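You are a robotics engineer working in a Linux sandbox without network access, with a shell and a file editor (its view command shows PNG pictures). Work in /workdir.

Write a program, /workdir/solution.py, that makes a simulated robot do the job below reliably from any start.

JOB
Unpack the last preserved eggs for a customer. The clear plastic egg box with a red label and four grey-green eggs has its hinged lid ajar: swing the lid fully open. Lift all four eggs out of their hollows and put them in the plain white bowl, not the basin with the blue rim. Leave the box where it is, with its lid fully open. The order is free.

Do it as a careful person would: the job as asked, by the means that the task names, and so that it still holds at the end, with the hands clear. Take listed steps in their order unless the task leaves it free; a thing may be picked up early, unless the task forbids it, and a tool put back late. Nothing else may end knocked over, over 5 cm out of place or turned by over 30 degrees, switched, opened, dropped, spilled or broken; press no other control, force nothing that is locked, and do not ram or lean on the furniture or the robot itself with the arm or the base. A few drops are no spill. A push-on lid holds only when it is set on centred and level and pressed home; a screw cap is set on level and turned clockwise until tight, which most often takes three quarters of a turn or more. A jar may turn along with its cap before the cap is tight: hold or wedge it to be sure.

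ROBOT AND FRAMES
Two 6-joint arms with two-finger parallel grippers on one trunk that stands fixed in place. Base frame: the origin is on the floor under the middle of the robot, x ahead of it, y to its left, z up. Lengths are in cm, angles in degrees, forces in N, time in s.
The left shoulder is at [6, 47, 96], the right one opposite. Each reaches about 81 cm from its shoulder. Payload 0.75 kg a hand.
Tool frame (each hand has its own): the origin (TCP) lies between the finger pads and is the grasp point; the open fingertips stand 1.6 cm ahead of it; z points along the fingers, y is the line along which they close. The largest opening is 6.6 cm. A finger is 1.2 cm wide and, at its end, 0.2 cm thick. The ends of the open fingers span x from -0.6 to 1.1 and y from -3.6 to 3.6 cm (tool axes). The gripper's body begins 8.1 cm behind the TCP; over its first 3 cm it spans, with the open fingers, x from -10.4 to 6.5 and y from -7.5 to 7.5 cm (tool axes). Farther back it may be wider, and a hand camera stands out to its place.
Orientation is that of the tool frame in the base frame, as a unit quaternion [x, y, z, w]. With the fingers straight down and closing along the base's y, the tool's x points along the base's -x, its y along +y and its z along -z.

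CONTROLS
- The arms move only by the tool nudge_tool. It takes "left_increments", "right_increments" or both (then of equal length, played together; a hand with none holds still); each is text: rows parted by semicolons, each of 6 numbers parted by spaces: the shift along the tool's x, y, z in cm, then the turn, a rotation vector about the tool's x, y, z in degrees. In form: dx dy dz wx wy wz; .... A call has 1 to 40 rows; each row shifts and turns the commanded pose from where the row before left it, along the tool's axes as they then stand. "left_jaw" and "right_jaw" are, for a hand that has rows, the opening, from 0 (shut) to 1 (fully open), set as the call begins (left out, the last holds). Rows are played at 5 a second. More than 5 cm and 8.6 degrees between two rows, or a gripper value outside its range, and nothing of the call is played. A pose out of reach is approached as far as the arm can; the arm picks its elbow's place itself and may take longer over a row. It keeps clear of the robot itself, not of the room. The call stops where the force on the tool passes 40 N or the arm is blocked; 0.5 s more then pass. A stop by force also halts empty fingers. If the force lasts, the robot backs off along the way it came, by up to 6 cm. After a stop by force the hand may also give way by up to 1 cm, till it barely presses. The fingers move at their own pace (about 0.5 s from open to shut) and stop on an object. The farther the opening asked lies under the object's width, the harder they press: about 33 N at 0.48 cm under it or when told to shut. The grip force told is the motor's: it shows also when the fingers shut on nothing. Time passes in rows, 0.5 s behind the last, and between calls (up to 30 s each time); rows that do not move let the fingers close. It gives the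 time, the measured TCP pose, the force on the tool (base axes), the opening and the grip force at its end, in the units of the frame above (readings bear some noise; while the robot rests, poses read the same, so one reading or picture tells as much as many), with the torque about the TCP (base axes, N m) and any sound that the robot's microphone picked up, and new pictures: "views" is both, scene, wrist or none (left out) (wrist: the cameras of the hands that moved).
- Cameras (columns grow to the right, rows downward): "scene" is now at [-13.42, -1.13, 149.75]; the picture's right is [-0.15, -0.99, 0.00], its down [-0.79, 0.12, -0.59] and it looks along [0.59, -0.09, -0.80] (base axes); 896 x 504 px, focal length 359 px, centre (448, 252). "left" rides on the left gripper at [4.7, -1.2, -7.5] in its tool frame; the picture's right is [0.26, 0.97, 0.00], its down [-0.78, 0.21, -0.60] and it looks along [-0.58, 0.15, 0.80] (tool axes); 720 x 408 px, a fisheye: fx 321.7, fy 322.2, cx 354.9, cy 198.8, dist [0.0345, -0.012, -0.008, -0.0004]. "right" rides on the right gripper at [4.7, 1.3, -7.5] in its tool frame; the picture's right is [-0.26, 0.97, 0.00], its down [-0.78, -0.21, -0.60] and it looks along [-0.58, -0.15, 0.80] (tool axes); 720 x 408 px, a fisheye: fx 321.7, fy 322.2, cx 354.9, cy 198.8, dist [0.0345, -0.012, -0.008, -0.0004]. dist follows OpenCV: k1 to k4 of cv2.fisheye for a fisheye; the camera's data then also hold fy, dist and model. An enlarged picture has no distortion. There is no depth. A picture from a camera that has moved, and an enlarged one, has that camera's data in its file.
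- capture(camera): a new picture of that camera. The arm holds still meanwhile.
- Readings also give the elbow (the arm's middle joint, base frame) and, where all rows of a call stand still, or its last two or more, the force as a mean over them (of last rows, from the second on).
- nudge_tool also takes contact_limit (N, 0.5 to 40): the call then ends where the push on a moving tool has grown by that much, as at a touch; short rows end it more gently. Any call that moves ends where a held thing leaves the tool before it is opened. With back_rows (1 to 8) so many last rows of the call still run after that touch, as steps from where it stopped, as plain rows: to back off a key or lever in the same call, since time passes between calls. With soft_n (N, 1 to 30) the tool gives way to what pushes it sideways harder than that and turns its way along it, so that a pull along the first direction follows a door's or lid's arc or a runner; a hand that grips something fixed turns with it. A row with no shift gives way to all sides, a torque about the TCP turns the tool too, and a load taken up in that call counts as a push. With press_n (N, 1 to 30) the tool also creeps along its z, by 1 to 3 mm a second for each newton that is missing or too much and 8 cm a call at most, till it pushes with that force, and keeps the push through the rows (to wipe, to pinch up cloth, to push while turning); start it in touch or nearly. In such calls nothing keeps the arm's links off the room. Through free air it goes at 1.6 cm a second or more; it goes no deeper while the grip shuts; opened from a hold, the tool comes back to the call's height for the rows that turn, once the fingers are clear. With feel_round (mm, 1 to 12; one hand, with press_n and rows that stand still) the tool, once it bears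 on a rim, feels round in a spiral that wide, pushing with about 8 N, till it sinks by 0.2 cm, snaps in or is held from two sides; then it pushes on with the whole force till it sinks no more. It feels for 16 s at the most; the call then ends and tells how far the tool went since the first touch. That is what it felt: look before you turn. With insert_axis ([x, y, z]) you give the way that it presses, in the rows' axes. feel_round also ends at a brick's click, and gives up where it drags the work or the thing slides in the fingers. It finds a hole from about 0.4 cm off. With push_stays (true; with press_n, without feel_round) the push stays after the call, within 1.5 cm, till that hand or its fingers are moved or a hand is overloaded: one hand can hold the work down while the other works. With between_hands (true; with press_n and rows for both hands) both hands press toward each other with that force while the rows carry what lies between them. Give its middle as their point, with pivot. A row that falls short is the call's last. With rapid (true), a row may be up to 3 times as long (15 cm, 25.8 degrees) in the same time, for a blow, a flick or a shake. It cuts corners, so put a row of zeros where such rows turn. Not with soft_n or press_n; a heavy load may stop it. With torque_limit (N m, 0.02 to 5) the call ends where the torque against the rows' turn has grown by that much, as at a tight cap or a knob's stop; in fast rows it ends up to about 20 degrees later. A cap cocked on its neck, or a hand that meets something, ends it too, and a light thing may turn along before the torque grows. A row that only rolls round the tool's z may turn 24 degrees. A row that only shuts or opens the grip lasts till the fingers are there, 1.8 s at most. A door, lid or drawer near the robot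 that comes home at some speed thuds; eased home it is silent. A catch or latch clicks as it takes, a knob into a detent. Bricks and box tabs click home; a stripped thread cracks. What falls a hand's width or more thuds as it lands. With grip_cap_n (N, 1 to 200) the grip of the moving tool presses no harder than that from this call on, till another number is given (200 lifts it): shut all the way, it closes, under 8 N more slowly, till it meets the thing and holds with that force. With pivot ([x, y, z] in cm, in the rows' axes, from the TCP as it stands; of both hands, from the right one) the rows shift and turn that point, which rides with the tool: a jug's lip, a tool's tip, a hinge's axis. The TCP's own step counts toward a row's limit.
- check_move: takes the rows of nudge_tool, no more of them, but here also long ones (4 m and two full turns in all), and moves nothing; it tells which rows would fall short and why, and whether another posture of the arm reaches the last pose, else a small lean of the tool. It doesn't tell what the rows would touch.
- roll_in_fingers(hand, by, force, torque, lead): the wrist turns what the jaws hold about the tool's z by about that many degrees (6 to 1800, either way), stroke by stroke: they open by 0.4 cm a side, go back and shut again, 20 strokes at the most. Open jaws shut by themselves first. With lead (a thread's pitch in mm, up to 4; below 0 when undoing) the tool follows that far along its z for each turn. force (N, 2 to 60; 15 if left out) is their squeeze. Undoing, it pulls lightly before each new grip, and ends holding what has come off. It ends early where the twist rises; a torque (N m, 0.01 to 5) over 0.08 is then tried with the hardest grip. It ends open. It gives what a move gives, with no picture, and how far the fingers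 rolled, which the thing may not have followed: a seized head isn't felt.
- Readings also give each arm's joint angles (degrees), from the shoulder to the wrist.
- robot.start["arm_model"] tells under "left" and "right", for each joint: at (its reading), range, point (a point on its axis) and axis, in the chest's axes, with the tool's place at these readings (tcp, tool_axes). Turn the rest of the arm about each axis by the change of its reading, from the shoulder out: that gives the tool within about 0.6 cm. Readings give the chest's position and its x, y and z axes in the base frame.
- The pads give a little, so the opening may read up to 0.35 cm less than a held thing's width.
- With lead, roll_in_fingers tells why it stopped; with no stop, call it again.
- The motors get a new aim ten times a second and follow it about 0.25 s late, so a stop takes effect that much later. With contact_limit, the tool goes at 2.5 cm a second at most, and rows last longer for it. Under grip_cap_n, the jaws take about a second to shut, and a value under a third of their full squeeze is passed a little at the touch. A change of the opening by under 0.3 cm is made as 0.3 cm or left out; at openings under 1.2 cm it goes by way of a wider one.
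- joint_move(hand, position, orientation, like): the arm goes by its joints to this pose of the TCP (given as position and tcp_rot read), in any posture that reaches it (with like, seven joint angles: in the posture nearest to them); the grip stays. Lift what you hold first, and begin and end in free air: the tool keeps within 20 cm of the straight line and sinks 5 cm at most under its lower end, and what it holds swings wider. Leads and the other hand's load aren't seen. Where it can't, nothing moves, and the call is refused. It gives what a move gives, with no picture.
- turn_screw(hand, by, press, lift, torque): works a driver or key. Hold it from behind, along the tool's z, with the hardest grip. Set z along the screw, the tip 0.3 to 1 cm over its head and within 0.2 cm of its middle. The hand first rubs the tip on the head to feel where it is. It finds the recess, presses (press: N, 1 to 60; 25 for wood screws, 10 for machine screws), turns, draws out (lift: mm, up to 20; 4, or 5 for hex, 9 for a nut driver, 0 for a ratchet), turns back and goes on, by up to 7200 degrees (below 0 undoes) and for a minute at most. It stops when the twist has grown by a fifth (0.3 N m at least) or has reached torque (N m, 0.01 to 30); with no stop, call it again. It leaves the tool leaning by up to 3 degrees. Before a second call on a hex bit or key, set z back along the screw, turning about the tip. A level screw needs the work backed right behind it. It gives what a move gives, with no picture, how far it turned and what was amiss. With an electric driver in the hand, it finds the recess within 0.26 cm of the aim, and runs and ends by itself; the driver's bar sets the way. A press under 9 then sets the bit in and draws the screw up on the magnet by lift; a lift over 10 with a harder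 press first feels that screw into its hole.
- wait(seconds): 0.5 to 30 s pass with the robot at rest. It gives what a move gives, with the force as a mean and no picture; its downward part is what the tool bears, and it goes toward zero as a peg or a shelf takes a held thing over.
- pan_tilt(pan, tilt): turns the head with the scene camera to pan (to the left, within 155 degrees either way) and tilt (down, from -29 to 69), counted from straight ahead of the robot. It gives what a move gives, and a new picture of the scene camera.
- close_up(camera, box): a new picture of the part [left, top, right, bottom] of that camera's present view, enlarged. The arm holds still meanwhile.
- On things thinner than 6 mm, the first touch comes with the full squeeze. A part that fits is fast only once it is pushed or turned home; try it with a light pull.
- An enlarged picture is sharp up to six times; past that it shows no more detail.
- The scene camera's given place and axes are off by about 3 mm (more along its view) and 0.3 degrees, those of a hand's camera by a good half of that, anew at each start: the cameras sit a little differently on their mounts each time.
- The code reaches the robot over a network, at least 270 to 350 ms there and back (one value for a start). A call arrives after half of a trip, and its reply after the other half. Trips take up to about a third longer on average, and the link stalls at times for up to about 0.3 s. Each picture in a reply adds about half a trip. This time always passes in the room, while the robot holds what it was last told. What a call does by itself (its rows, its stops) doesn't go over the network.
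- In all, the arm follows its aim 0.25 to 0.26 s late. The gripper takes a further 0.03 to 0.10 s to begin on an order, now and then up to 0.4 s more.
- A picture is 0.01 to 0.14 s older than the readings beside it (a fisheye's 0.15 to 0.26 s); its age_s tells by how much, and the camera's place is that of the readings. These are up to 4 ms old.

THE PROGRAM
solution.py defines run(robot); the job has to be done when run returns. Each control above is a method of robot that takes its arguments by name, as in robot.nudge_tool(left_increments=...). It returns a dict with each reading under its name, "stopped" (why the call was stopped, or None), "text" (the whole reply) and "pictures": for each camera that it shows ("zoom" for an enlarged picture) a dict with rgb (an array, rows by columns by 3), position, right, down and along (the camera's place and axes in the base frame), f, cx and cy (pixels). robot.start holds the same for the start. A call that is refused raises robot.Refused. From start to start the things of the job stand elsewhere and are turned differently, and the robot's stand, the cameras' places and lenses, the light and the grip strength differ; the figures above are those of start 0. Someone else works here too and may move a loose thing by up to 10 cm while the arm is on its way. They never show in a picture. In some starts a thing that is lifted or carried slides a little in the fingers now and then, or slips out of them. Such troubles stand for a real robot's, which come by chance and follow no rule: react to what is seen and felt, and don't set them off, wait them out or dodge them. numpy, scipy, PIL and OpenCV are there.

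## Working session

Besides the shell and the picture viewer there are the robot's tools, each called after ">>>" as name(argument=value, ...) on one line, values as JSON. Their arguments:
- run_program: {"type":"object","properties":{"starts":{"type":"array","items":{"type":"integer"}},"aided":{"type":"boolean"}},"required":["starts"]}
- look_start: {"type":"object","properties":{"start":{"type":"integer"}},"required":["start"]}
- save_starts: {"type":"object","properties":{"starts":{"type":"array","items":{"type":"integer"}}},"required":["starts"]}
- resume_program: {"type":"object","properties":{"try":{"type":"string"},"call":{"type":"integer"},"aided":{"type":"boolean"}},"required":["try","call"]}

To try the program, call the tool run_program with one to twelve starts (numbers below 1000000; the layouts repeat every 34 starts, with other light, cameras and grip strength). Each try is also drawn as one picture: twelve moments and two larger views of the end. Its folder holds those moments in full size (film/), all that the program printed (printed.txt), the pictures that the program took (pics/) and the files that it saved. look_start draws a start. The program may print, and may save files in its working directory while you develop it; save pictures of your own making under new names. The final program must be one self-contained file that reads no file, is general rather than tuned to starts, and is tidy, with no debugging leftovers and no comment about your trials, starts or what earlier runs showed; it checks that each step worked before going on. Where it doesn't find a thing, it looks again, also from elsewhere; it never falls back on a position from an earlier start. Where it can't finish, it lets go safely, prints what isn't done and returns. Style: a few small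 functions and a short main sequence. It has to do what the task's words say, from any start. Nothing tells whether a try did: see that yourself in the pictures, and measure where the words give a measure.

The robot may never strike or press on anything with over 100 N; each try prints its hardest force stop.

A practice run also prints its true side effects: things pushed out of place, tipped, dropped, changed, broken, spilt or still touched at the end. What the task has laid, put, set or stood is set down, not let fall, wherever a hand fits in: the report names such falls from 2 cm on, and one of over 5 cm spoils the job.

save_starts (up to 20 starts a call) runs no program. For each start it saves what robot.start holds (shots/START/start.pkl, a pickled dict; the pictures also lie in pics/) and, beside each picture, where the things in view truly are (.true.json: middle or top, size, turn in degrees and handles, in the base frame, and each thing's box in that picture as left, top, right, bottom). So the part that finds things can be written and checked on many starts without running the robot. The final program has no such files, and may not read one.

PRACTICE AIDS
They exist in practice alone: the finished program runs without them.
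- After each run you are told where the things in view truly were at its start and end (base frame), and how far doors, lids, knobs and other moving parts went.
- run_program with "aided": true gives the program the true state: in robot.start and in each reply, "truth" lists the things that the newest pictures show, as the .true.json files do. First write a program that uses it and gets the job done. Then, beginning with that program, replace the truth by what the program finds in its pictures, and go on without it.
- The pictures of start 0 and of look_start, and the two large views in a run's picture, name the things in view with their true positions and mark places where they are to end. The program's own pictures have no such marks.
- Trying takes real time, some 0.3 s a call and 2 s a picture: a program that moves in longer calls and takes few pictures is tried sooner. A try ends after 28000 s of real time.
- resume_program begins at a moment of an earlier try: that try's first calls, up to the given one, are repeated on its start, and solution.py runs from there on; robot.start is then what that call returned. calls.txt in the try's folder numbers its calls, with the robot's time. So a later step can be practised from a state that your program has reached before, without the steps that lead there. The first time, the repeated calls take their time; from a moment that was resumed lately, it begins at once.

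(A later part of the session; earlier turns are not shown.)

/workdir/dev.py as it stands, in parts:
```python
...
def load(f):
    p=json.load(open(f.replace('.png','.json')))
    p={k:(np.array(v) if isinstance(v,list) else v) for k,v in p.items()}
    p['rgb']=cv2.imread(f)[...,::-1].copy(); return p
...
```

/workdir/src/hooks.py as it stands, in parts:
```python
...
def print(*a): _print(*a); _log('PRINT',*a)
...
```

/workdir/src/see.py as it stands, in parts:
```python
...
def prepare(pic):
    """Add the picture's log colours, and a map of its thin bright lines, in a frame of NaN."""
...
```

```bash
cd /workdir && cat src/act.py && cat src/hooks.py && cat src/exp.py && cat build.sh && cat lg.sh
```

```text
DOWN = np.diag([-1.0, 1.0, -1.0])
SHOULDER = {"left": np.array([6, 47, 96]), "right": np.array([6, -47, 96])}
PARK = {"left": np.array([26, 45, 114]), "right": np.array([27, -43, 112])}
WRIST_BEHIND_TCP, WRIST_REACH, FULL_OPENING = 20.0, 58.0, 6.6
GRIP_FORCE = 11
CARRY_LEVEL = COUNTER + 14

# The fingertip's way round the hinge: swing, distance from the hinge, lean of the hand.
LID_PATH = np.array([(13, 10.6, 60), (37, 10.8, 60), (66, 10.9, 50), (90, 10.5, 40),
                     (122, 9.4, 32), (155, 8.3, 30), (178, 7.9, 30)])
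LID_OPEN = 164


class Setback(Exception):
    """A step did not work; the program lets go, looks again and tries anew."""


def need(condition, problem):
    if not condition:
        raise Setback(problem)


def turn(axis, degrees):
    return Rotation.from_rotvec(unit(axis) * degrees, degrees=True).as_matrix()


def rows_between(start, end, step):
    """Rows for nudge_tool that lead straight from one pose to another."""
    shift = start[1].T @ (end[0] - start[0])
    twist = Rotation.from_matrix(start[1].T @ end[1]).as_rotvec(degrees=True)
    count = int(max(np.linalg.norm(shift) / step, np.linalg.norm(twist) / min(7, 3 * step))) + 1
    so_far = Rotation.from_rotvec(np.outer(np.arange(count) / count, twist), degrees=True)
    return [np.r_[row, twist / count] for row in so_far.inv().apply(shift / count)]


class Bot:
    """The robot, with its newest readings and the poses that its hands were last sent to."""

    def __init__(self, robot):
        self.robot, self.now = robot, robot.start
        self.aim = {hand: self.pose(hand) for hand in PARK}
        self.between_pads = {hand: 0.0 for hand in PARK}  # the y at which its camera sees a held egg

    def pose(self, hand):
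        return np.array(self.now[f"{hand}_position"]), Rotation.from_quat(self.now[f"{hand}_tcp_rot"]).as_matrix()

    def holds(self, hand):
        return self.now[f"{hand}_width"] > 3.5 and self.now[f"{hand}_grasp_force"] > 3

    def move(self, hand, *poses, step=3.0, rest=1, opening=None, **limits):
        """Move through the poses; tells whether a touch ended the move."""
        way = [self.aim[hand], *poses]
        rows = [row for leg in zip(way, poses) for row in rows_between(*leg, step)] + [np.zeros(6)] * rest
        if opening is not None:
            limits[f"{hand}_jaw"] = opening / FULL_OPENING
        for first in range(0, len(rows), 40):
            text = "; ".join(" ".join(f"{v:.4f}" for v in row) for row in rows[first:first + 40])
            self.now = self.robot.nudge_tool(**{f"{hand}_increments": text}, **limits)
            if self.now["stopped"]:
                self.aim = {each: self.pose(each) for each in PARK}
                need("as was asked" in self.now["stopped"], self.now["stopped"])
                return True
        self.aim[hand] = way[-1]
        return False

    def shift(self, hand, by, **options):
        place, axes = self.aim[hand]
        return self.move(hand, (place + by, axes), **options)

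    def park(self, hand):
        if np.linalg.norm(self.aim[hand][0] - PARK[hand]) > 3:
            self.move(hand, (PARK[hand], DOWN))

    def picture(self, camera):
        return prepare(self.robot.capture(camera=camera)["pictures"][camera])

    def close_up(self, scene, place, half_width):
        """An enlarged scene picture of what lies round the place."""
        column, row = project(scene, place)
        half = half_width * scene["f"] / np.linalg.norm(place - scene["position"]) * np.array([1, 0.56])
        middle = np.clip([column, row], half, scene["rgb"].shape[1::-1] - half)
        box = [int(v) for v in (*(middle - half), *(middle + half))]
        return prepare(self.robot.close_up(camera="scene", box=box)["pictures"]["zoom"])


def leaning(hand, place, heading, towards=None, least=0):
    """The most upright axes with this heading in which the hand reaches the place."""
    towards = place - SHOULDER[hand] if towards is None else towards
    for lean in range(least, 46, 2):
        axes = turn(np.cross(towards, Z), lean) @ turn(Z, heading) @ DOWN
        if np.linalg.norm(place - WRIST_BEHIND_TCP * axes[:, 2] - SHOULDER[hand]) < WRIST_REACH:
            return axes
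    raise Setback(f"{place.round()} is out of the {hand} hand's reach")


def survey(bot):
    """With the arms out of the way, find the box, the bowl and the eggs outside the bowl."""
    for hand in PARK:
        bot.park(hand)
    for pan, tilt in ((0, 47), (12, 42), (-15, 52)):
        scene = prepare(bot.robot.pan_tilt(pan=pan, tilt=tilt)["pictures"]["scene"])
        box, box_mark = find_box(scene, [50, 15, 0, 88], [18, 25, 25, 88])
        bowl, bowl_mark = find_bowl(scene, [48, -12, BOWL_RIM], [24, 42, 0])
        if box_mark > 0.5 and bowl_mark > 0.6:
            break
    else:
        raise Setback("the box or the bowl is not to be seen")
    near = bot.close_up(scene, box_point(box, 0, 0, 0), 28)
    box, _ = find_box(near, box, [1.5, 1.5, 3, 15])
    eggs = []
    for guess in find_eggs(scene, [48, -5, EGG_LEVEL], [22, 45, 0], 0.6):
        if np.linalg.norm(np.cross(unit(guess - scene["position"]), bowl - 4 * Z - scene["position"])) > 7:
            eggs.append(guess)
    return box, bowl, eggs


def open_lid(bot, box):
    """Reach under the lid over the empty hollows with shut fingers and swing it over."""
    def pose(swing, out, lean, back=0):
        axes = turn(Z, box.yaw) @ turn(Y, -lean) @ DOWN
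        return box_point(box, swing, out, 6) - (1.6 + back) * axes[:, 2], axes

    swing = max(box.lid - 11, 0.55 * box.lid)
    entry = [swing] + [np.interp(swing, LID_PATH[:, 0], LID_PATH[:, i]) for i in (1, 2)]
    bot.move("left", pose(*entry, back=15), pose(*entry, back=6), opening=0)
    scene = bot.picture("scene")
    _, mark = find_box(scene, box, [12, 12, 20, 0])
    need(find_box(scene, box, [1, 1, 2, 5])[1] > mark - 0.08, "the box has been moved")
    bot.move("left", pose(*entry), *(pose(*stop) for stop in LID_PATH if stop[0] > swing + 5), step=1.2)
    bot.move("left", pose(146, 7.2, 30), pose(78, 14.3, 20))


def sight_egg(bot, hand, guess, slack):
    """Where the hand's camera sees the egg: in the base frame and in the tool's."""
    egg, mark = find_egg(bot.picture(hand), guess, slack)
    need(mark > 0.5, f"the {hand} hand does not see the egg")
    place, axes = bot.pose(hand)
    return egg, axes.T @ (egg - place)


def close_on(bot, hand, egg, seat, opening):
    """Steer the fingers round the egg by the hand's camera, until it lies at the seat, and grip."""
    seat = seat + bot.between_pads[hand] * Y
    egg, seen = sight_egg(bot, hand, egg, 3.5)
    for back in (4, 2, 0.9, 0, 0):
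        miss = seen - seat - back * Z
        if back == 0 and miss[2] < 0.3:
            break
        limits = {"contact_limit": 7} if back == 0 else {}
        bot.shift(hand, bot.pose(hand)[1] @ miss, step=0.3 + back / 3, opening=opening, **limits)
        egg, seen = sight_egg(bot, hand, egg, 1.5)
    need(seen[2] < 1.7 and abs(seen[0] - seat[0]) < 1, "the fingers did not get round the egg")
    bot.move(hand, rest=5, opening=0, grip_cap_n=GRIP_FORCE)
    need(bot.holds(hand), f"the {hand} hand missed the egg")


def held_egg(bot, hand):
    """Where the held egg sits, in the tool's frame."""
    need(bot.holds(hand), f"the egg has slipped from the {hand} hand")
    place, axes = bot.pose(hand)
    _, seen = sight_egg(bot, hand, place + axes @ [0.3, 0, 0.9], 1.8)
    bot.between_pads[hand] = np.clip(seen[1], -0.4, 0.4)
    return seen


def pick(bot, hand, egg, box):
    """Take an egg from its hollow and lift it; gives where it sits in the hand."""
    axes = leaning(hand, egg + 7 * Z, box.yaw, turn(Z, box.yaw) @ X, least=20)
    bot.move(hand, (egg - axes @ [-1, 0, 14], axes), (egg - axes @ [-1, 0, 8.5], axes), opening=FULL_OPENING)
    close_on(bot, hand, egg, np.array([0.35, -0.1, 0.9]), 5.1)
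    bot.shift(hand, 7 * Z, step=1)
    return held_egg(bot, hand)


def hand_over(bot, seat, box):
    """Pass the egg from the left hand to the right; gives where it sits in the right."""
    giving = turn(X, -55) @ turn(Z, -90) @ DOWN
    taking = turn(X, 55) @ DOWN
    place, axes = bot.aim["left"]
    meeting = np.array([box.x - 5, 2, CARRY_LEVEL])
    bot.move("left", (np.r_[place[:2], CARRY_LEVEL], axes), (meeting - giving @ seat, giving), step=2)
    place, axes = bot.pose("left")
    egg = place + axes @ seat
    bot.move("right", (egg - 15 * taking[:, 2], taking), (egg - 9 * taking[:, 2], taking), opening=FULL_OPENING)
    need(bot.holds("left"), "the egg has slipped from the left hand")
    close_on(bot, "right", egg, np.array([0.3, 0, 0.5]), FULL_OPENING)
    bot.move("left", rest=2, opening=FULL_OPENING)
    bot.shift("left", -10 * giving[:, 2], step=1.5)
    seat = held_egg(bot, "right")
    bot.park("left")
    return seat


def free_spot(laid):
    """The lowest place, from the middle of the rim, where one more egg can rest in the bowl."""
    spots = np.outer(np.arange(2, 4.6, 0.25), RING).ravel()
    level = -4.1 + 0.95 * (abs(spots) - 2)
    for x, y, z in laid:
        apart = abs(spots - complex(x, y))
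        level = np.where(apart < 5, np.maximum(level, z + np.sqrt(np.maximum(25 - apart ** 2, 0))), level)
    best = np.argmin(level + 0.02 * abs(spots.imag) + 0.01 * spots.real)
    return np.array([spots[best].real, spots[best].imag, level[best]])


def lay_in_bowl(bot, hand, seat, bowl, laid):
    """Set the held egg down in the bowl, beside those that lie there."""
    spot = free_spot(laid)
    heading = (np.degrees(np.arctan2(spot[1], spot[0])) + 70) % 180 - 70
    for height, slack in ((9, 13), (4.5, 2.5)):
        above = bowl + [*spot[:2], height]
        axes = leaning(hand, bowl + [*spot[:2], 9], heading)
        bot.move(hand, (above - axes @ seat, axes), step=2)
        bowl, mark = find_bowl(bot.picture(hand), bowl, [slack, slack, 2.5])
        need(mark > 0.2, "the bowl is not under the hand")
    need(bot.holds(hand), "the egg has slipped over the bowl")
    place, axes = bot.pose(hand)
    way = bowl + spot - place - axes @ seat
    bot.shift(hand, way + 3 * Z, step=1)
    bot.shift(hand, -3.6 * Z, step=0.3, contact_limit=4)
    bot.move(hand, rest=3, opening=bot.now[f"{hand}_width"] + 1.2)
    bot.shift(hand, 11 * Z, step=1.5)
    return bowl


def eggs_in_bowl(bot, hand, bowl):
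    """Look into the bowl from above; gives the eggs' places from the middle of the rim."""
    place = bowl + [-3, 0, 9]
    bot.move(hand, (place, leaning(hand, place, 0)), opening=FULL_OPENING)
    pic = bot.picture(hand)
    bowl, mark = find_bowl(pic, bowl, [5, 5, 2.5])
    need(mark > 0.2, "the bowl is not under the hand")
    return [egg - bowl for egg in find_eggs(pic, bowl - 3.5 * Z, [6, 6, 3], 0.4)]


def next_egg(eggs, box):
    """The egg with the fewest others beside it in the fingers' way, and of these the leftmost."""
    def beside(egg):
        offsets = abs((np.array(eggs) - egg) @ turn(Z, box.yaw))
        return np.sum((offsets[:, 0] < 3) & (offsets[:, 1] < 7))
    return min(eggs, key=lambda egg: (beside(egg), -egg[1]))


def let_go(bot):
    """Set down what a hand still holds, and lift both hands clear."""
    for hand in PARK:
        if bot.holds(hand):
            bot.shift(hand, (EGG_LEVEL - bot.aim[hand][0][2]) * Z, step=0.5, contact_limit=6)
            bot.move(hand, rest=3, opening=5.5)
        place, axes = bot.aim[hand]
        if place[2] < CARRY_LEVEL + 8:
            bot.shift(hand, -6 * axes[:, 2] + max(0, CARRY_LEVEL - place[2] - 4) * Z, step=1.5)


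def run(robot):
    bot = Bot(robot)
    laid = []
    for _ in range(8):
        try:
            box, bowl, eggs = survey(bot)
            if box.lid < LID_OPEN:
                open_lid(bot, box)
            elif eggs:
                seat = pick(bot, "left", next_egg(eggs, box), box)
                seat = hand_over(bot, seat, box)
                bowl = lay_in_bowl(bot, "right", seat, bowl, laid)
                laid = eggs_in_bowl(bot, "right", bowl)
            else:
                print(f"Done: {len(laid)} eggs in the bowl.")
                return
        except Setback as problem:
            print(f"Setback: {problem}")
            let_go(bot)


# ---- development logging ----
import time as _t, pickle as _pk
np.set_printoptions(precision=2,suppress=True,linewidth=200)
_F=[]; _T=[]; _REC=[]
def _log(*a):
    if not _F: _F.append(open('log.txt','w'))
    _F[0].write(' '.join(str(x) for x in a)+'\n'); _F[0].flush()
_print=print
def print(*a): _print(*a); _log('PRINT',*a)
def _truth(r):
    T=r.get('truth')
    if not T: return
    g=lambda n:[t for t in T if t['name']==n]
    _log('      TRUTH lid',[(t['now'],t['pivot'][:2]) for t in g('large egg box lid')],'box',[(t['centre'],t['yaw'],t['tilt']) for t in g('large egg box')],'bowl',[(t['centre'],t['tilt']) for t in g('noodle bowl')],'eggs',[t['centre'] for t in g('large preserved egg')])
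class _Spy:
    def __init__(s,r): s.r=r; s.start=r.start; s.Refused=r.Refused; s.n=0
    def __getattr__(s,k):
        f=getattr(s.r,k)
        def call(**kw):
            s.n+=1; r=f(**kw)
            for p in r.get('pictures',{}).values(): p['n']=s.n
            if k in('pan_tilt',) or (k=='capture' and kw['camera']=='scene') : _truth(r)
            if k=='nudge_tool':
                h='left' if 'left_increments' in kw else 'right'
                _log('  #%d %.0fs'%(s.n,r['time_s']),h[0],np.array(r[h+'_position']),'F',np.round(r[h+'_contact_force']).astype(int),'w',r[h+'_width'],r[h+'_grasp_force'],(r['stopped'] or '')[:90],r.get('sound','') or '')
            if k=='capture' and kw['camera']!='scene' and TRUTH_ALL: _truth(r)
            return r
        return call
TRUTH_ALL=False
def _tile(p,u,v,s,size=200):
    cu,cv_=u.mean(),v.mean(); r=1.4*max(np.ptp(u),np.ptp(v))/2; k=size/2/r
    M=np.array([[k,0,size/2-k*(cu-.5)],[0,k,size/2-k*(cv_-.5)]])
    im=cv2.warpAffine(cv2.LUT(np.ascontiguousarray(p['rgb']),(255*(np.arange(256)/255)**.7).astype(np.uint8)),M,(size,size),flags=cv2.INTER_LINEAR)
    for a,b in zip(u,v): cv2.circle(im,(int((size/2+k*(a-cu))*8),int((size/2+k*(b-cv_))*8)),6,(255,255,0),-1,cv2.LINE_AA,3)
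    cv2.putText(im,s,(2,12),0,.42,(0,255,255)); _T.append(im)
_search=search
def search(score,middle,reach,**kw):
    x,m=_search(score,middle,reach,**kw); search.last=x; return x,m
def _wrap(name,show=None):
    f=globals()[name]
    def g(*a,**kw):
        if not show: _log(name,*[x for x in a if isinstance(x,(str,np.ndarray,Box))])
        r=f(*a,**kw)
        if show: show(a,r)
        elif r is not None: _log('  ->',name,np.array(r) if name in('eggs_in_bowl',) else r)
        return r
    globals()[name]=g
def _egg(a,r):
    e=search.last; p=a[0]; _REC.append(('egg',p.get('n'),a[1:],r))
    _tile(p,*project(p,e[:3]+egg_outlines(p,e[None])[0][0]),'#%s %.2f'%(p.get('n'),r[1])); _log('    egg #%s'%p.get('n'),r[0],'%.2f'%r[1])
def _bowl(a,r):
    p=a[0]; _REC.append(('bowl',p.get('n'),a[1:],r))
    _tile(p,*project(p,r[0]+BOWL_RADIUS*np.stack([RING.real,RING.imag,0*RING.real],1)),'#%s %.2f'%(p.get('n'),r[1])); _log('    bowl #%s'%p.get('n'),r[0],'%.2f'%r[1])
def _box(a,r):
    p=a[0]; b=r[0]; P=[box_point(b,sw,o,l) for sw in(0,b.lid) for o,l in [(o,l) for o in np.linspace(0,12.9,5) for l in(-14.5,14.5)]+[(12.9,l) for l in np.linspace(-12,12,7)]]
    _tile(p,*project(p,np.array(P)),'#%s %.2f'%(p.get('n'),r[1])); _log('    box #%s'%p.get('n'),np.array(b),'%.2f'%r[1])
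_wrap('find_egg',_egg); _wrap('find_bowl',_bowl); _wrap('find_box',_box)
_wrap('sight_egg',lambda a,r:_log('      in tool',r[1]))
_wrap('free_spot',lambda a,r:_log('    spot',r))
for _n in ('open_lid','pick','hand_over','lay_in_bowl','eggs_in_bowl','let_go'): _wrap(_n)
_run=run
def run(robot):
    try: _run(_Spy(robot))
    finally:
        while len(_T)%8: _T.append(_T[0]*0)
        for k in range(0,len(_T),64):
            cv2.imwrite('dbg%d.jpg'%(k//64),np.vstack([np.hstack(_T[i:i+8]) for i in range(k,min(k+64,len(_T)),8)])[...,::-1])

def _run(robot):
    bot=Bot(robot); box,bowl,eggs=survey(bot)
    def pose(swing, out, lean, back=0):
        axes = turn(Z, box.yaw) @ turn(Y, -lean) @ DOWN
        return box_point(box, swing, out, 6) - (1.6 + back) * axes[:, 2], axes
    e=LID_PATH[0]
    bot.move("left", pose(*e, back=15), pose(*e, back=6), opening=0)
    for st in [*LID_PATH[:-1],(168,8.1,30),(178,7.9,30),(184,7.9,30),(190,7.9,30)]:
        _log('stop',st); bot.move('left',pose(*st),step=1.2); robot.capture(camera='scene')
    bot.move("left", pose(146, 7.2, 30), pose(78, 14.3, 20))
    box,bowl,eggs=survey(bot)
    eggs=sorted([e for e in eggs if e[0]<box.x-6.4],key=lambda e:-e[1])
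    for egg,roll,tilt in ((eggs[0],12,20),(eggs[0],20,20),(eggs[0],12,8),(eggs[0],0,8)):
        _log('TRY',roll,tilt)
        axes=turn(X,-roll)@turn(Y,-tilt)@DOWN; seat=np.array([.35,-.1,.9]); hand='left'
        bot.move(hand, (egg - axes @ [-1, 0, 14], axes), (egg - axes @ [-1, 0, 8.5], axes), opening=FULL_OPENING)
        egg,seen=sight_egg(bot,hand,egg,3.5)
        for back in (4,2,.9,.3,-.2,-.7):
            bot.shift(hand,bot.pose(hand)[1]@(seen-seat-back*Z),step=.6,opening=5.1)
            egg,seen=sight_egg(bot,hand,egg,1.5)
            if bot.now['left_contact_force'][2]>8: break
        robot.capture(camera='scene')
        bot.shift(hand,-10*axes[:,2],step=1)
    survey(bot)
cat src/see.py src/act.py src/hooks.py > solution.py
sed -E 's/ +/ /g; s/np.float64//g; s/the force on the tool changed by as much as was asked.*/TOUCH/; s/Box\(.*//; s/\[ /[/g' "$1" | cut -c1-230
```

```bash
cd /workdir && cat dev.py t1.py t2.py t4.py m.py && ls runs runs/007_start31 runs/007_start31/pics | head -150 && bash lg.sh runs/007_start31/log.txt | head -150
```

```text
from lib0 import *
import json,glob
def load(f):
    p=json.load(open(f.replace('.png','.json')))
    p={k:(np.array(v) if isinstance(v,list) else v) for k,v in p.items()}
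    p['rgb']=cv2.imread(f)[...,::-1].copy(); return p
def show(f,rgb): cv2.imwrite(f,rgb[...,::-1],[1,90])
import sys; sys.path.insert(0,'src')
from dev import *
import see,time
from t_egg import sheet
def tile(p,egg,s,size=260):
    o=see.egg_outlines(p,egg[None])[0][0]
    u,v=see.project(p,egg[:3]+o); cu,cv_=u.mean(),v.mean(); r=1.5*max(np.ptp(u),np.ptp(v))/2; k=size/2/r
    M=np.array([[k,0,size/2-k*(cu-.5)],[0,k,size/2-k*(cv_-.5)]])
    im=cv2.warpAffine((255*(p['rgb']/255)**.6).astype(np.uint8),M,(size,size),flags=cv2.INTER_LINEAR)
    for a,b in zip(u,v): cv2.circle(im,(int((size/2+k*(a-cu))*8),int((size/2+k*(b-cv_))*8)),6,(255,255,0),-1,cv2.LINE_AA,3)
    cv2.putText(im,s,(2,12),0,.42,(0,255,255)); return im
if __name__=='__main__':
  R='runs/006_start31/pics/'; dbg=[]
  L=[l for l in open('runs/006_start31/log.txt') if l.startswith(('  see','  final','  inhand'))]
  fs=[f for f in sorted(glob.glob(R+'*left.png')+glob.glob(R+'*right.png'))[2:] if f[-13:-10] not in ('055','058','061','111','114','117','166','169','172')]
  for f,l in list(zip(fs,L))[:36]:
    p=see.prepare(load(f)); left='left' in f[-9:]
    A=np.stack([p['right'],p['down'],p['along']],1); sg=1 if left else -1
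    B=np.array([[sg*0.26,0.97,0],[-.78,sg*.21,-.6],[-.58,sg*.15,.8]]).T; Rt=A@B.T; tcp=p['position']-Rt@np.array([4.7,-sg*1.27,-7.5])
    v=np.array(l.split('[')[1].split(']')[0].split(),float); g=tcp+Rt@v if 'inhand' in l else v
    t=time.time(); c,s=see.find_egg(p,g,2.)
    print(f[-13:-4],l.split()[0],c,Rt.T@(c-tcp),'old',Rt.T@(g-tcp),round(s,2),round(2*np.hypot(*see.find_egg.last[3:]),2),round(time.time()-t,2)); dbg.append(tile(p,see.find_egg.last,f[-13:-4]+' %.2f'%s,200))
  sheet('v/a.jpg',dbg,8)
import sys; sys.path.insert(0,'src')
from dev import *
import see,time
for s in range(0,34):
    p=see.prepare(load(f'shots/{s}/pics/000_scene.png')); T=json.load(open(f'shots/{s}/pics/000_scene.true.json'))['things']
    piv=np.array([t['pivot'] for t in T if 'lid' in t['name']][0]); bw=np.array([t['centre'] for t in T if 'bowl' in t['name']][0])
    t=time.time()
    b,m=see.search(lambda b:see.box_score(p,b),[50,15,0,88],[18,25,20,88],first=40000,keep=150,rounds=60)
    t1=time.time()
    w,n=see.search(lambda b:see.bowl_score(p,b),[48,-10,see.BOWL_RIM],[24,45,0],first=8000)
    w2,n2=see.search(lambda b:see.bowl_score(p,b)-(np.linalg.norm(b[:,:2]-bw[:2],axis=1)<12),[55,-10,see.BOWL_RIM],[30,55,0],first=8000)
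    print(s,'box',b-[*piv[:2],0,23.6],round(m,2),'bowl',w[:2]-bw[:2],round(n,2),'other',w2[:2].round(),round(n2,2),round(t1-t,1),round((time.time()-t1)/2,1))
import sys; sys.path.insert(0,'src')
from dev import *
import see
from see import *
def overlay(p,b):
    im=p['rgb'].copy()
    P=[box_point(b,sw,o,l) for sw in(0,b.lid) for o,l in [(o,l) for o in np.linspace(0,12.9,9) for l in(-14.5,14.5)]+[(o,l) for l in np.linspace(-12,12,9) for o in (0,12.9)]]
    P+=list(box_points(np.array([b]),b.lid,LOGO_FROM_HINGE+2.4*RING.real[::3],2.4*RING.imag[::3],LID_HOLLOW)[0])
    im=cv2.resize(im,None,fx=2,fy=2,interpolation=cv2.INTER_CUBIC)
    for u,v in zip(*project(p,np.array(P))): cv2.circle(im,(int(16*u),int(16*v)),14,(0,255,0),-1,cv2.LINE_AA,3)
    u,v=project(p,np.array(P)); return im[max(0,int(2*v.min())-30):int(2*v.max())+30,int(2*u.min())-30:int(2*u.max())+30]
if __name__=='__main__':
  ims=[]
  for f,g in ((sorted(glob.glob('runs/008_start31/pics/*zoom.png'))[1],[50.2,21.9,-1,163.9]),(sorted(glob.glob('runs/008_start31/pics/*zoom.png'))[2],[49.8,22.4,0,170])):
    p=prepare(load(f)); b,m=find_box(p,g,[1.5,1.5,3,15]); print(np.array(b),m); ims.append(cv2.resize(overlay(p,b),(1100,700)))
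  show('v/a.jpg',np.vstack(ims))
import cv2,numpy as np,sys
# m.py out cols width files...
out,cols,w=sys.argv[1],int(sys.argv[2]),int(sys.argv[3]); ims=[]
for f in sys.argv[4:]:
    crop=None
    if '@' in f: f,c=f.split('@'); crop=[int(x) for x in c.split(',')]
    im=cv2.imread(f)
    if crop: im=im[crop[1]:crop[3],crop[0]:crop[2]]
    im=cv2.resize(im,(w,int(im.shape[0]*w/im.shape[1])),interpolation=cv2.INTER_AREA if w<im.shape[1] else cv2.INTER_CUBIC)
    cv2.putText(im,'/'.join(f.split('/')[-3:]).replace('/pics','').replace('.png','').replace('start','s'),(3,14),0,.45,(0,255,255),1); ims.append(im)
h=max(i.shape[0] for i in ims); ims=[cv2.copyMakeBorder(i,0,h-i.shape[0],0,0,0) for i in ims]
while len(ims)%cols: ims.append(np.zeros_like(ims[0]))
cv2.imwrite(out,np.vstack([np.hstack(ims[i:i+cols]) for i in range(0,len(ims),cols)]),[1,90])
runs:
003_start25
004_start0
005_start0
005_start24
005_start28
005_start31
006_start31
007_start31
008_start0
008_start31

runs/007_start31:
calls.txt
dbg0.jpg
dbg1.jpg
film
film.png
log.txt
pics
printed.txt
solution.py

runs/007_start31/pics:
000_left.json
000_left.png
000_right.json
000_right.png
000_scene.json
000_scene.png
003_scene.json
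003_scene.png
004_zoom.json
004_zoom.png
007_scene.json
007_scene.png
013_scene.json
013_scene.png
014_zoom.json
014_zoom.png
017_left.json
017_left.png
019_left.json
019_left.png
021_left.json
021_left.png
024_left.json
024_left.png
026_left.json
026_left.png
030_left.json
030_left.png
034_right.json
034_right.png
037_right.json
037_right.png
039_right.json
039_right.png
041_right.json
041_right.png
044_right.json
044_right.png
049_right.json
049_right.png
053_right.json
053_right.png
056_right.json
056_right.png
064_right.json
064_right.png
066_scene.json
066_scene.png
067_zoom.json
067_zoom.png
070_left.json
070_left.png
072_left.json
072_left.png
074_left.json
074_left.png
077_left.json
077_left.png
079_left.json
079_left.png
081_left.json
081_left.png
085_left.json
085_left.png
089_right.json
089_right.png
091_right.json
091_right.png
094_right.json
094_right.png
096_right.json
096_right.png
098_right.json
098_right.png
103_right.json
103_right.png
107_right.json
107_right.png
109_right.json
109_right.png
117_right.json
117_right.png
119_scene.json
119_scene.png
120_zoom.json
120_zoom.png
122_left.json
122_left.png
124_left.json
124_left.png
127_left.json
127_left.png
129_left.json
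129_left.png
131_left.json
131_left.png
133_left.json
133_left.png
137_left.json
137_left.png
141_right.json
141_right.png
143_right.json
143_right.png
145_right.json
145_right.png
147_right.json
147_right.png
149_right.json
149_right.png
154_right.json
154_right.png
158_right.json
158_right.png
160_right.json
160_right.png
167_right.json
167_right.png
169_scene.json
169_scene.png
170_zoom.json
170_zoom.png
172_left.json
172_left.png
174_left.json
174_left.png
 #1 2s l [26.23 45.11 113.89] F [10 -3 7] w 6.61 0.0 
 #2 4s r [27.19 -43.03 112.01] F [10 1 10] w 6.61 0.2 
 TRUTH lid [(23.6, [49.9, 21.9])] box [([43.5, 21.9, 86.4], -90.0, 0)] bowl [([44.2, -19.8, 89.2], 0)] eggs [[40.6, 21.9, 87.5], [40.7, 16.5, 87.5], [40.7, 11.1, 87.5], [46.4, 16.5, 87.5]]
 box #3 [49.6 22.27 -0.58 31.3 ] 0.73
 bowl #3 [43.84 -19.24 93.5 ] 0.99
 box #4 [49.68 22.21 0.05 23.88] 0.82
 egg #3 [40.39 22.28 87.4 ] 0.90
 egg #3 [40.56 11.44 87.4 ] 0.89
 egg #3 [40.29 16.83 87.4 ] 0.81
 egg #3 [44.37 16.67 87.4 ] 0.59
open_lid 
 #5 11s l [32.88 28.37 94.26] F [-6 7 4] w 0.0 26.0 
 TRUTH lid [(23.6, [49.9, 21.9])] box [([43.5, 21.9, 86.4], -90.0, 0)] bowl [([44.2, -19.8, 89.2], 0)] eggs [[40.6, 21.9, 87.5], [40.7, 16.5, 87.5], [40.7, 11.1, 87.5], [46.4, 16.5, 87.5]]
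 box #6 [49.79 22.2 -1.06 23.88] 0.64
 box #6 [49.79 22.2 -1.01 23.42] 0.64
 #7 19s l [56.99 28.02 90.03] F [-2 1 5] w 0.0 25.7 
 #8 22s l [46.41 28.25 101.89] F [4 -1 -7] w 0.0 25.1 
 #9 24s l [26.26 44.95 113.43] F [4 -2 -5] w 0.0 25.9 
 TRUTH lid [(162.9, [50.3, 21.8])] box [([43.9, 22.0, 86.4], -91.0, 0)] bowl [([44.2, -19.8, 89.2], 0)] eggs [[41.0, 22.1, 87.5], [40.9, 16.7, 87.5], [40.8, 11.3, 87.5], [46.7, 16.5, 87.5]]
 box #10 [50.05 22.3 -0.88 167.34] 0.78
 bowl #10 [43.82 -19.24 93.5 ] 0.99
 box #11 [50.04 22.2 -1.35 164.58] 0.80
 egg #10 [40.84 11.65 87.4 ] 0.97
 egg #10 [40.98 22.54 87.4 ] 0.97
 egg #10 [46.48 16.86 87.4 ] 0.86
 egg #10 [40.69 17.03 87.4 ] 0.85
pick left [46.48 16.86 87.4 ] 
 #12 32s l [42.8 16.77 95.6 ] F [1 -1 7] w 6.58 0.1 
 egg #13 [46.04 17.7 86.08] 0.87
 in tool [0.26 1.09 10.03]
 #14 34s l [44.81 17.82 90.77] F [1 -2 6] w 5.08 0.0 
 egg #15 [46.59 17.95 86.36] 0.81
 in tool [-0.15 0.18 4.75]
 #16 36s l [45.79 18.18 89.13] F [-3 2 4] w 5.08 0.1 
 egg #17 [46.75 18.05 86.49] 0.76
 in tool [0.02 -0.09 2.81]
 #18 38s l [46.16 18.29 87.98] F [-11 8 2] w 5.08 0.0 
 egg #19 [46.97 18.13 86.61] 0.77
 in tool [-0.3 -0.14 1.57]
 #20 41s l [47.04 18.29 87.61] F [-12 8 3] w 5.08 0.0 
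 egg #21 [46.91 18.14 86.7 ] 0.80
 in tool [0.44 -0.15 0.81]
 #22 44s l [47.23 18.35 87.55] F [-4 3 4] w 4.44 8.1 
 #23 46s l [47.1 18.45 92.51] F [0 -1 -9] w 4.41 9.3 
 egg #24 [46.82 18.51 91.8 ] 0.95
 in tool [0.49 0.03 0.59]
 -> pick [0.49 0.03 0.59]
hand_over [0.49 0.03 0.59] 
 #25 52s l [44.97 2.28 99.66] F [-14 10 -1] w 4.41 9.5 
 #26 56s r [44.81 -5.55 103.52] F [-15 -11 -3] w 6.61 0.1 
 egg #27 [44.85 1.6 98.68] 0.83
 in tool [-0.06 0.31 8.63]
 #28 58s r [45.31 -2.1 101.25] F [-16 -12 -2] w 6.61 0.1 
 egg #29 [44.8 1.15 98.59] 0.92
 in tool [0.51 -0.24 4.19]
 #30 60s r [45.1 -0.93 100.04] F [-15 -13 -1] w 6.61 0.0 
 egg #31 [44.85 0.92 98.59] 0.92
 in tool [0.25 -0.09 2.35]
 #32 62s r [45.16 -0.21 99.44] F [-16 -13 -1] w 6.61 0.1 
 egg #33 [44.95 0.96 98.48] 0.95
 in tool [0.21 -0.09 1.51]
 #34 65s r [45.19 0.55 98.76] F [-15 -14 -1] w 6.61 0.0 
 egg #35 [44.95 0.87 98.43] 0.94
 in tool [0.24 -0.08 0.45]
 #36 69s r [45.29 0.7 98.82] F [-6 -6 1] w 4.48 9.3 
 #37 70s l [45.04 2.18 99.68] F [-10 5 0] w 6.61 0.1 
 #38 72s l [45.46 10.11 104.01] F [16 -9 -1] w 6.61 0.0 
 egg #39 [44.87 0.86 98.46] 0.98
 in tool [0.41 -0.21 0.32]
 #40 77s l [26.23 44.92 113.43] F [3 -1 -7] w 6.61 0.0 
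 -> hand_over [0.41 -0.21 0.32]
lay_in_bowl right [0.41 -0.21 0.32] [43.82 -19.24 93.5 ]
 spot [-2. 0. -4.1]
 #41 80s r [42.36 -19.1 100.93] F [-1 -2 -10] w 4.48 9.3 
 bowl #42 [43.47 -19.34 93.32] 0.38
 #43 83s r [41.96 -19.19 96.7 ] F [16 12 3] w 4.48 9.6 
 bowl #44 [43.52 -19.65 93.14] 0.40
 #45 86s r [41.87 -19.33 93.63] F [6 5 5] w 4.48 9.6 
 #46 89s r [41.9 -19.42 90.39] F [2 2 4] w 4.48 9.8 
 #47 91s r [41.91 -19.44 90.35] F [3 5 5] w 5.67 0.0 
 #48 93s r [41.88 -19.5 99.41] F [-3 -2 -9] w 5.67 0.1 
 -> lay_in_bowl [43.52 -19.65 93.14]
eggs_in_bowl right [43.52 -19.65 93.14]
 #49 94s r [40.87 -19.58 100.92] F [16 12 3] w 6.58 0.0 
 bowl #50 [43.44 -19.39 93.17] 0.47
 egg #50 [44.47 -20.58 87.6 ] 0.29
 -> eggs_in_bowl []
 #51 98s r [27.32 -42.73 112.04] F [11 3 7] w 6.58 0.0 
 TRUTH lid [(162.9, [50.2, 21.9])] box [([43.8, 22.0, 86.4], -92.0, 0)] bowl [([44.2, -19.8, 89.2], 0)] eggs [[40.9, 22.1, 87.5], [40.9, 16.6, 87.5], [40.7, 11.2, 87.5], [45.2, -21.1, 88.1]]
 box #52 [50. 22.23 -1.21 165.5 ] 0.78
 bowl #52 [43.82 -19.24 93.5 ] 0.99
 box #53 [50.01 22.22 -1.28 165.7 ] 0.80
 egg #52 [40.95 22.55 87.4 ] 0.97
 egg #52 [40.69 17.01 87.4 ] 0.97
 egg #52 [40.69 11.67 87.4 ] 0.97
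 egg #52 [45.64 -20.77 87.4 ] 0.55
pick left [40.95 22.55 87.4 ] 
 #54 105s l [37.17 22.57 95.61] F [0 -1 6] w 6.61 0.0 
 egg #55 [40.23 23.24 86.16] 0.99
 in tool [0.45 0.85 9.91]
 #56 108s l [38.93 23.34 90.91] F [0 -2 6] w 5.11 0.0 
 egg #57 [40.86 23.48 86.47] 0.99
 in tool [-0.24 0.22 4.83]
 #58 110s l [39.96 23.75 88.98] F [-7 4 3] w 5.11 0.1 
 egg #59 [41.15 23.58 86.59] 0.97
 in tool [-0.3 -0.14 2.65]
 #60 112s l [40.85 23.73 88.35] F [-10 7 2] w 5.11 0.1 
 egg #61 [41.2 23.55 86.62] 0.95
 in tool [0.26 -0.18 1.74]
 #62 114s l [41.26 23.58 88.02] F [-11 8 9] w 5.11 0.1 
 egg #63 [41.52 23.46 86.65] 0.93
 in tool [0.24 -0.11 1.38]
 #64 116s l [41.64 23.42 88.01] F [-12 7 12] w 5.11 0.1 
 egg #65 [42. 23.37 86.59] 0.92
 in tool [0.17 -0.03 1.46]
 #66 119s l [41.94 23.56 88.01] F [-9 8 11] w 4.48 8.8 
 #67 122s l [41.51 23.72 92.6 ] F [2 -1 -10] w 4.44 9.2 
 egg #68 [41.76 23.81 91.13] 0.99
 in tool [0.24 0.07 1.47]
 -> pick [0.24 0.07 1.47]
hand_over [0.24 0.07 1.47] 
 #69 127s l [44.85 3.16 100.05] F [-15 9 -3] w 4.44 9.8 
 #70 132s r [44.8 -5.54 103.69] F [-14 -11 -3] w 6.58 0.1 
 egg #71 [44.6 1.49 98.96] 0.78
 in tool [0.16 0.35 8.47]
 #72 134s r [44.99 -1.91 101.76] F [-15 -13 -2] w 6.58 0.1 
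 egg #73 [44.68 1.29 98.64] 0.92
 in tool [0.28 -0.62 4.42]
 #74 136s r [45.03 -0.76 100.22] F [-14 -13 -1] w 6.58 0.1 
 egg #75 [44.75 1.13 98.64] 0.96
 in tool [0.27 -0.15 2.45]
 #76 138s r [45.01 0.23 99.71] F [-16 -14 -2] w 6.58 0.0 
 egg #77 [44.75 1.07 98.58] 0.96
 in tool [0.25 -0.42 1.35]
 #78 140s r [45.07 0.76 99.07] F [-15 -13 -2] w 6.58 0.0 
 egg #79 [44.75 0.98 98.62] 0.95
 in tool [0.32 -0.23 0.44]
 #80 144s r [45.26 0.84 99.05] F [-7 -5 0] w 4.58 9.3 
 #81 146s l [45.01 3.08 100.06] F [3 0 3] w 6.58 0.0 
 #82 148s l [45.32 11.06 104.4 ] F [16 -10 0] w 6.58 0.0 
 egg #83 [44.8 1.04 98.46] 0.98
 in tool [0.46 -0.35 0.47]
 #84 153s l [26.27 45.02 113.4 ] F [3 0 -7] w 6.58 0.1 
 -> hand_over [0.46 -0.35 0.47]
lay_in_bowl right [0.46 -0.35 0.47] [43.82 -19.24 93.5 ]
 spot [-2. 0. -4.1]
 #85 156s r [42.34 -18.85 101.29] F [-3 -3 -9] w 4.55 9.2 
 bowl #86 [43.5 -19.38 93.27] 0.40
 #87 158s r [42.08 -18.93 96.93] F [17 12 3] w 4.55 8.8 
 bowl #88 [43.6 -19.65 93.15] 0.43
```

View /workdir/start0/pics/000_scene.png

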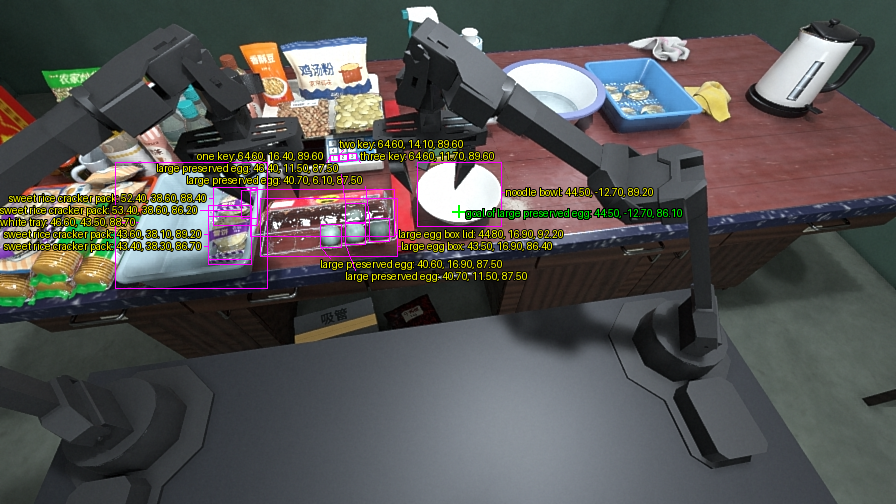

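```bash
cd /workdir && ls runs/007_start31/pics/*.png | tail -32 | xargs -n1 basename | tr '\n' ' '; grep -n "TRUTH\|eggs_in_bowl" runs/007_start31/log.txt | cut -c1-260; python m.py v/a.jpg 2 720 runs/007_start31/pics/{064,117,167}_right.png $(ls runs/007_start31/pics/*right.png | tail -1)
```

```text
131_left.png 133_left.png 137_left.png 141_right.png 143_right.png 145_right.png 147_right.png 149_right.png 154_right.png 158_right.png 160_right.png 167_right.png 169_scene.png 170_zoom.png 172_left.png 174_left.png 176_left.png 178_left.png 181_left.png 183_left.png 186_left.png 190_right.png 192_right.png 194_right.png 196_right.png 198_right.png 203_right.png 206_right.png 208_right.png 215_right.png 217_scene.png 218_zoom.png 3:      TRUTH lid [(23.6, [49.9, 21.9])] box [([43.5, 21.9, 86.4], -90.0, 0)] bowl [([44.2, -19.8, 89.2], 0)] eggs [[40.6, 21.9, 87.5], [40.7, 16.5, 87.5], [40.7, 11.1, 87.5], [46.4, 16.5, 87.5]]
13:      TRUTH lid [(23.6, [49.9, 21.9])] box [([43.5, 21.9, 86.4], -90.0, 0)] bowl [([44.2, -19.8, 89.2], 0)] eggs [[40.6, 21.9, 87.5], [40.7, 16.5, 87.5], [40.7, 11.1, 87.5], [46.4, 16.5, 87.5]]
19:      TRUTH lid [(162.9, [50.3, 21.8])] box [([43.9, 22.0, 86.4], -91.0, 0)] bowl [([44.2, -19.8, 89.2], 0)] eggs [[41.0, 22.1, 87.5], [40.9, 16.7, 87.5], [40.8, 11.3, 87.5], [46.7, 16.5, 87.5]]
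83:eggs_in_bowl right [ 43.52 -19.65  93.14]
87:  -> eggs_in_bowl []
89:      TRUTH lid [(162.9, [50.2, 21.9])] box [([43.8, 22.0, 86.4], -92.0, 0)] bowl [([44.2, -19.8, 89.2], 0)] eggs [[40.9, 22.1, 87.5], [40.9, 16.6, 87.5], [40.7, 11.2, 87.5], [45.2, -21.1, 88.1]]
156:eggs_in_bowl right [ 43.6  -19.65  93.15]
160:  -> eggs_in_bowl []
162:      TRUTH lid [(162.3, [50.9, 21.9])] box [([44.5, 21.9, 86.4], -90.0, 0)] bowl [([44.2, -19.8, 89.2], 0)] eggs [[41.6, -19.0, 89.1], [41.7, 16.5, 87.5], [41.7, 11.0, 87.5], [46.0, -20.3, 88.1]]
228:eggs_in_bowl right [ 43.7  -19.57  93.19]
232:  -> eggs_in_bowl []
234:      TRUTH lid [(162.0, [51.1, 21.7])] box [([44.7, 21.7, 86.4], -90.0, 0)] bowl [([44.2, -19.8, 89.2], 0)] eggs [[41.6, -19.0, 89.1], [43.1, -23.3, 90.3], [41.8, 10.9, 87.5], [46.0, -20.3, 88.1]]
299:eggs_in_bowl right [ 43.6  -19.55  93.17]
303:  -> eggs_in_bowl []
305:      TRUTH lid [(162.1, [50.9, 21.9])] box [([44.5, 21.9, 86.4], -90.0, 0)] bowl [([44.1, -19.8, 89.2], 0)] eggs [[41.5, -19.2, 89.1], [43.0, -23.5, 90.3], [38.6, -18.6, 93.0], [46.0, -20.3, 88.2]]
```

View /workdir/v/a.jpg

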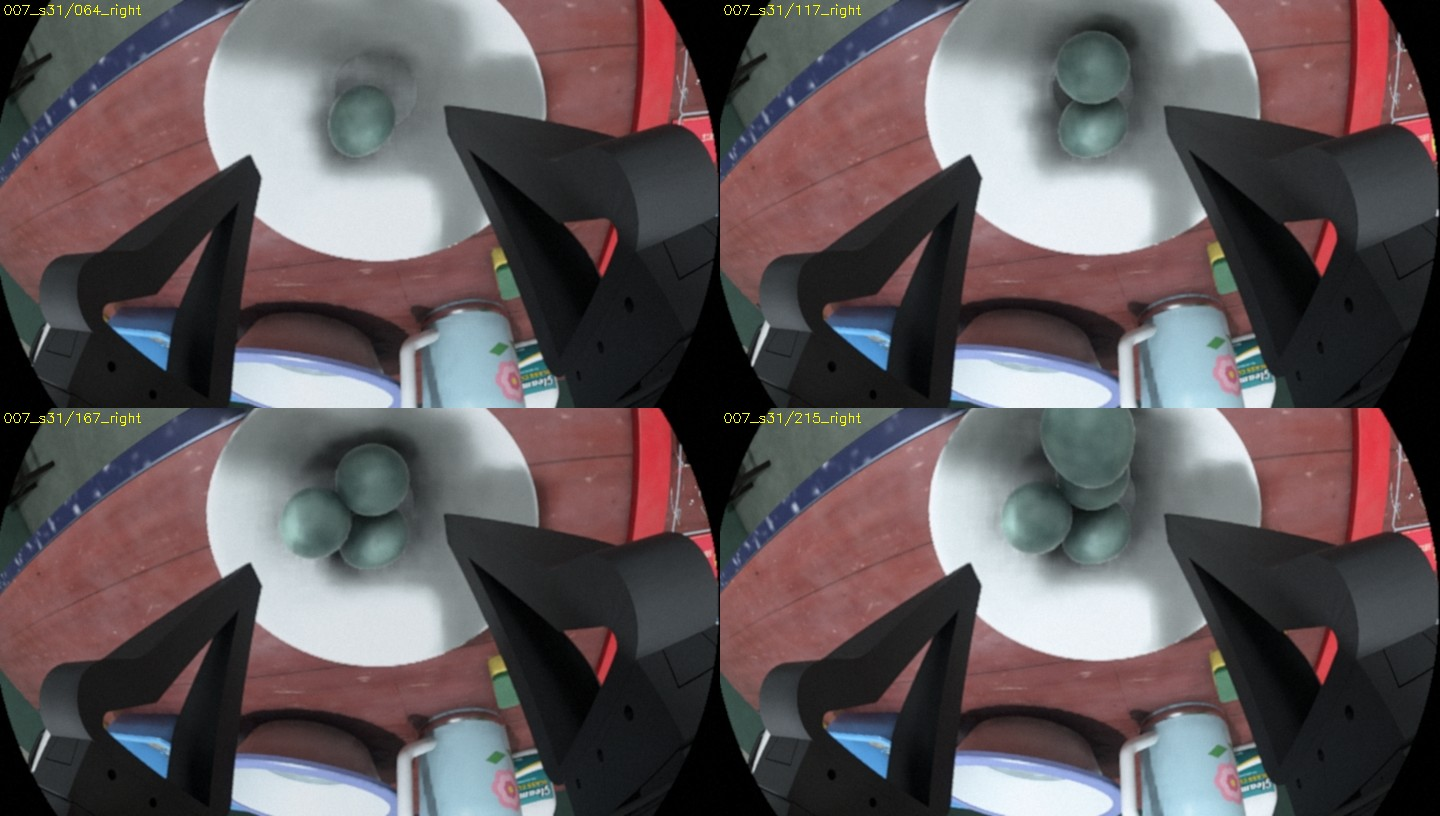

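```bash
cd /workdir && cat > t5.py <<'E'
import sys; sys.path.insert(0,'src')
from dev import *
import see
from see import *
np.set_printoptions(precision=2,suppress=True,linewidth=220)
p=prepare(load('runs/007_start31/pics/167_right.png'))
L=p['layers'][1:-1,1:-1]
for r in (115,70):
  row=L[r,265:430:3]
  print('tint',row[:,1]-row[:,0]); print('b-g',row[:,2]-row[:,1]); print('g',row[:,1])
p=prepare(load('runs/007_start31/pics/064_right.png'))
L=p['layers'][1:-1,1:-1]
for r in (120,):
  row=L[r,310:420:2]
  print('tint',row[:,1]-row[:,0]); print('b-g',row[:,2]-row[:,1]); print('g',row[:,1])
E
python t5.py
```

```text
tint [0.06 0.06 0.06 0.06 0.07 0.13 0.18 0.19 0.19 0.19 0.19 0.2  0.19 0.19 0.18 0.19 0.2  0.21 0.21 0.21 0.22 0.21 0.21 0.21 0.19 0.2  0.2  0.19 0.15 0.18 0.22 0.23 0.25 0.27 0.27 0.24 0.24 0.21 0.2  0.2  0.2  0.21 0.21
 0.2  0.19 0.18 0.16 0.11 0.06 0.05 0.06 0.07 0.06 0.06 0.06]
b-g [ 0.02  0.02  0.02  0.02  0.02 -0.01 -0.02 -0.02 -0.02 -0.01 -0.02 -0.03 -0.02 -0.02 -0.01 -0.02 -0.02 -0.03 -0.04 -0.03 -0.03 -0.03 -0.04 -0.04 -0.04 -0.04 -0.04 -0.04 -0.02 -0.02 -0.02 -0.01 -0.01 -0.03 -0.03 -0.02
 -0.02 -0.02 -0.02 -0.02 -0.03 -0.03 -0.04 -0.03 -0.03 -0.03 -0.03 -0.01  0.01  0.03  0.01  0.02  0.01  0.01  0.01]
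g [5.26 5.22 5.18 5.12 5.13 5.2  5.22 5.27 5.31 5.31 5.28 5.2  5.07 4.98 4.94 4.89 4.86 4.8  4.76 4.72 4.69 4.69 4.69 4.68 4.65 4.61 4.55 4.47 4.4  3.93 3.76 3.77 3.71 3.73 3.82 3.93 4.01 4.1  4.17 4.28 4.36 4.4  4.41
 4.41 4.44 4.44 4.43 4.45 4.39 4.39 4.39 4.39 4.44 4.5  4.54]
tint [0.06 0.06 0.06 0.07 0.06 0.06 0.06 0.05 0.05 0.06 0.05 0.06 0.06 0.06 0.06 0.06 0.06 0.06 0.06 0.06 0.06 0.05 0.07 0.09 0.15 0.2  0.22 0.24 0.24 0.25 0.23 0.23 0.21 0.2  0.19 0.19 0.2  0.2  0.21 0.21 0.21 0.21 0.23
 0.23 0.23 0.24 0.21 0.16 0.09 0.05 0.05 0.05 0.06 0.05 0.06]
b-g [ 0.01  0.01  0.01  0.01  0.01  0.01  0.01  0.02  0.01  0.01  0.02  0.02  0.02  0.01  0.02  0.01  0.01  0.02  0.02  0.02  0.02  0.02  0.02  0.01 -0.01 -0.03 -0.02 -0.03 -0.03 -0.03 -0.02 -0.03 -0.04 -0.04 -0.02 -0.02
 -0.03 -0.03 -0.04 -0.04 -0.03 -0.02 -0.03 -0.02 -0.03 -0.04 -0.03 -0.02 -0.01  0.01  0.    0.   -0.    0.01 -0.  ]
g [5.13 5.1  5.07 5.03 5.01 4.98 4.94 4.9  4.83 4.77 4.71 4.68 4.62 4.58 4.56 4.53 4.46 4.41 4.34 4.28 4.26 4.23 4.21 4.33 4.45 4.38 4.38 4.42 4.46 4.5  4.56 4.63 4.71 4.79 4.85 4.88 4.85 4.83 4.8  4.75 4.71 4.65 4.57
 4.5  4.48 4.46 4.42 4.42 4.31 4.07 4.13 4.25 4.34 4.36 4.42]
tint [0.06 0.06 0.06 0.06 0.06 0.06 0.06 0.06 0.07 0.1  0.14 0.19 0.2  0.2  0.21 0.21 0.21 0.21 0.21 0.21 0.21 0.21 0.2  0.19 0.19 0.19 0.18 0.19 0.2  0.2  0.21 0.21 0.22 0.22 0.22 0.23 0.23 0.23 0.23 0.23 0.22 0.18 0.12
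 0.07 0.06 0.05 0.05 0.05 0.06 0.05 0.05 0.06 0.06 0.06 0.05]
b-g [ 0.02  0.01  0.01  0.02  0.02  0.02  0.02  0.02  0.02  0.01 -0.01 -0.02 -0.03 -0.03 -0.02 -0.02 -0.03 -0.04 -0.04 -0.04 -0.04 -0.03 -0.03 -0.02 -0.02 -0.02 -0.01 -0.02 -0.02 -0.02 -0.02 -0.03 -0.03 -0.03 -0.03 -0.03
 -0.03 -0.02 -0.02 -0.02 -0.02 -0.02 -0.01  0.01  0.02  0.02  0.02  0.01  0.01  0.01  0.01  0.    0.    0.01  0.01]
g [5.12 5.06 5.   4.93 4.87 4.8  4.75 4.71 4.7  4.8  4.77 4.68 4.67 4.69 4.69 4.69 4.72 4.77 4.8  4.8  4.8  4.82 4.85 4.88 4.9  4.9  4.9  4.9  4.89 4.88 4.87 4.85 4.83 4.8  4.77 4.74 4.7  4.66 4.63 4.59 4.53 4.51 4.62
 4.75 4.79 4.81 4.79 4.75 4.74 4.76 4.77 4.78 4.79 4.8  4.8 ]
```

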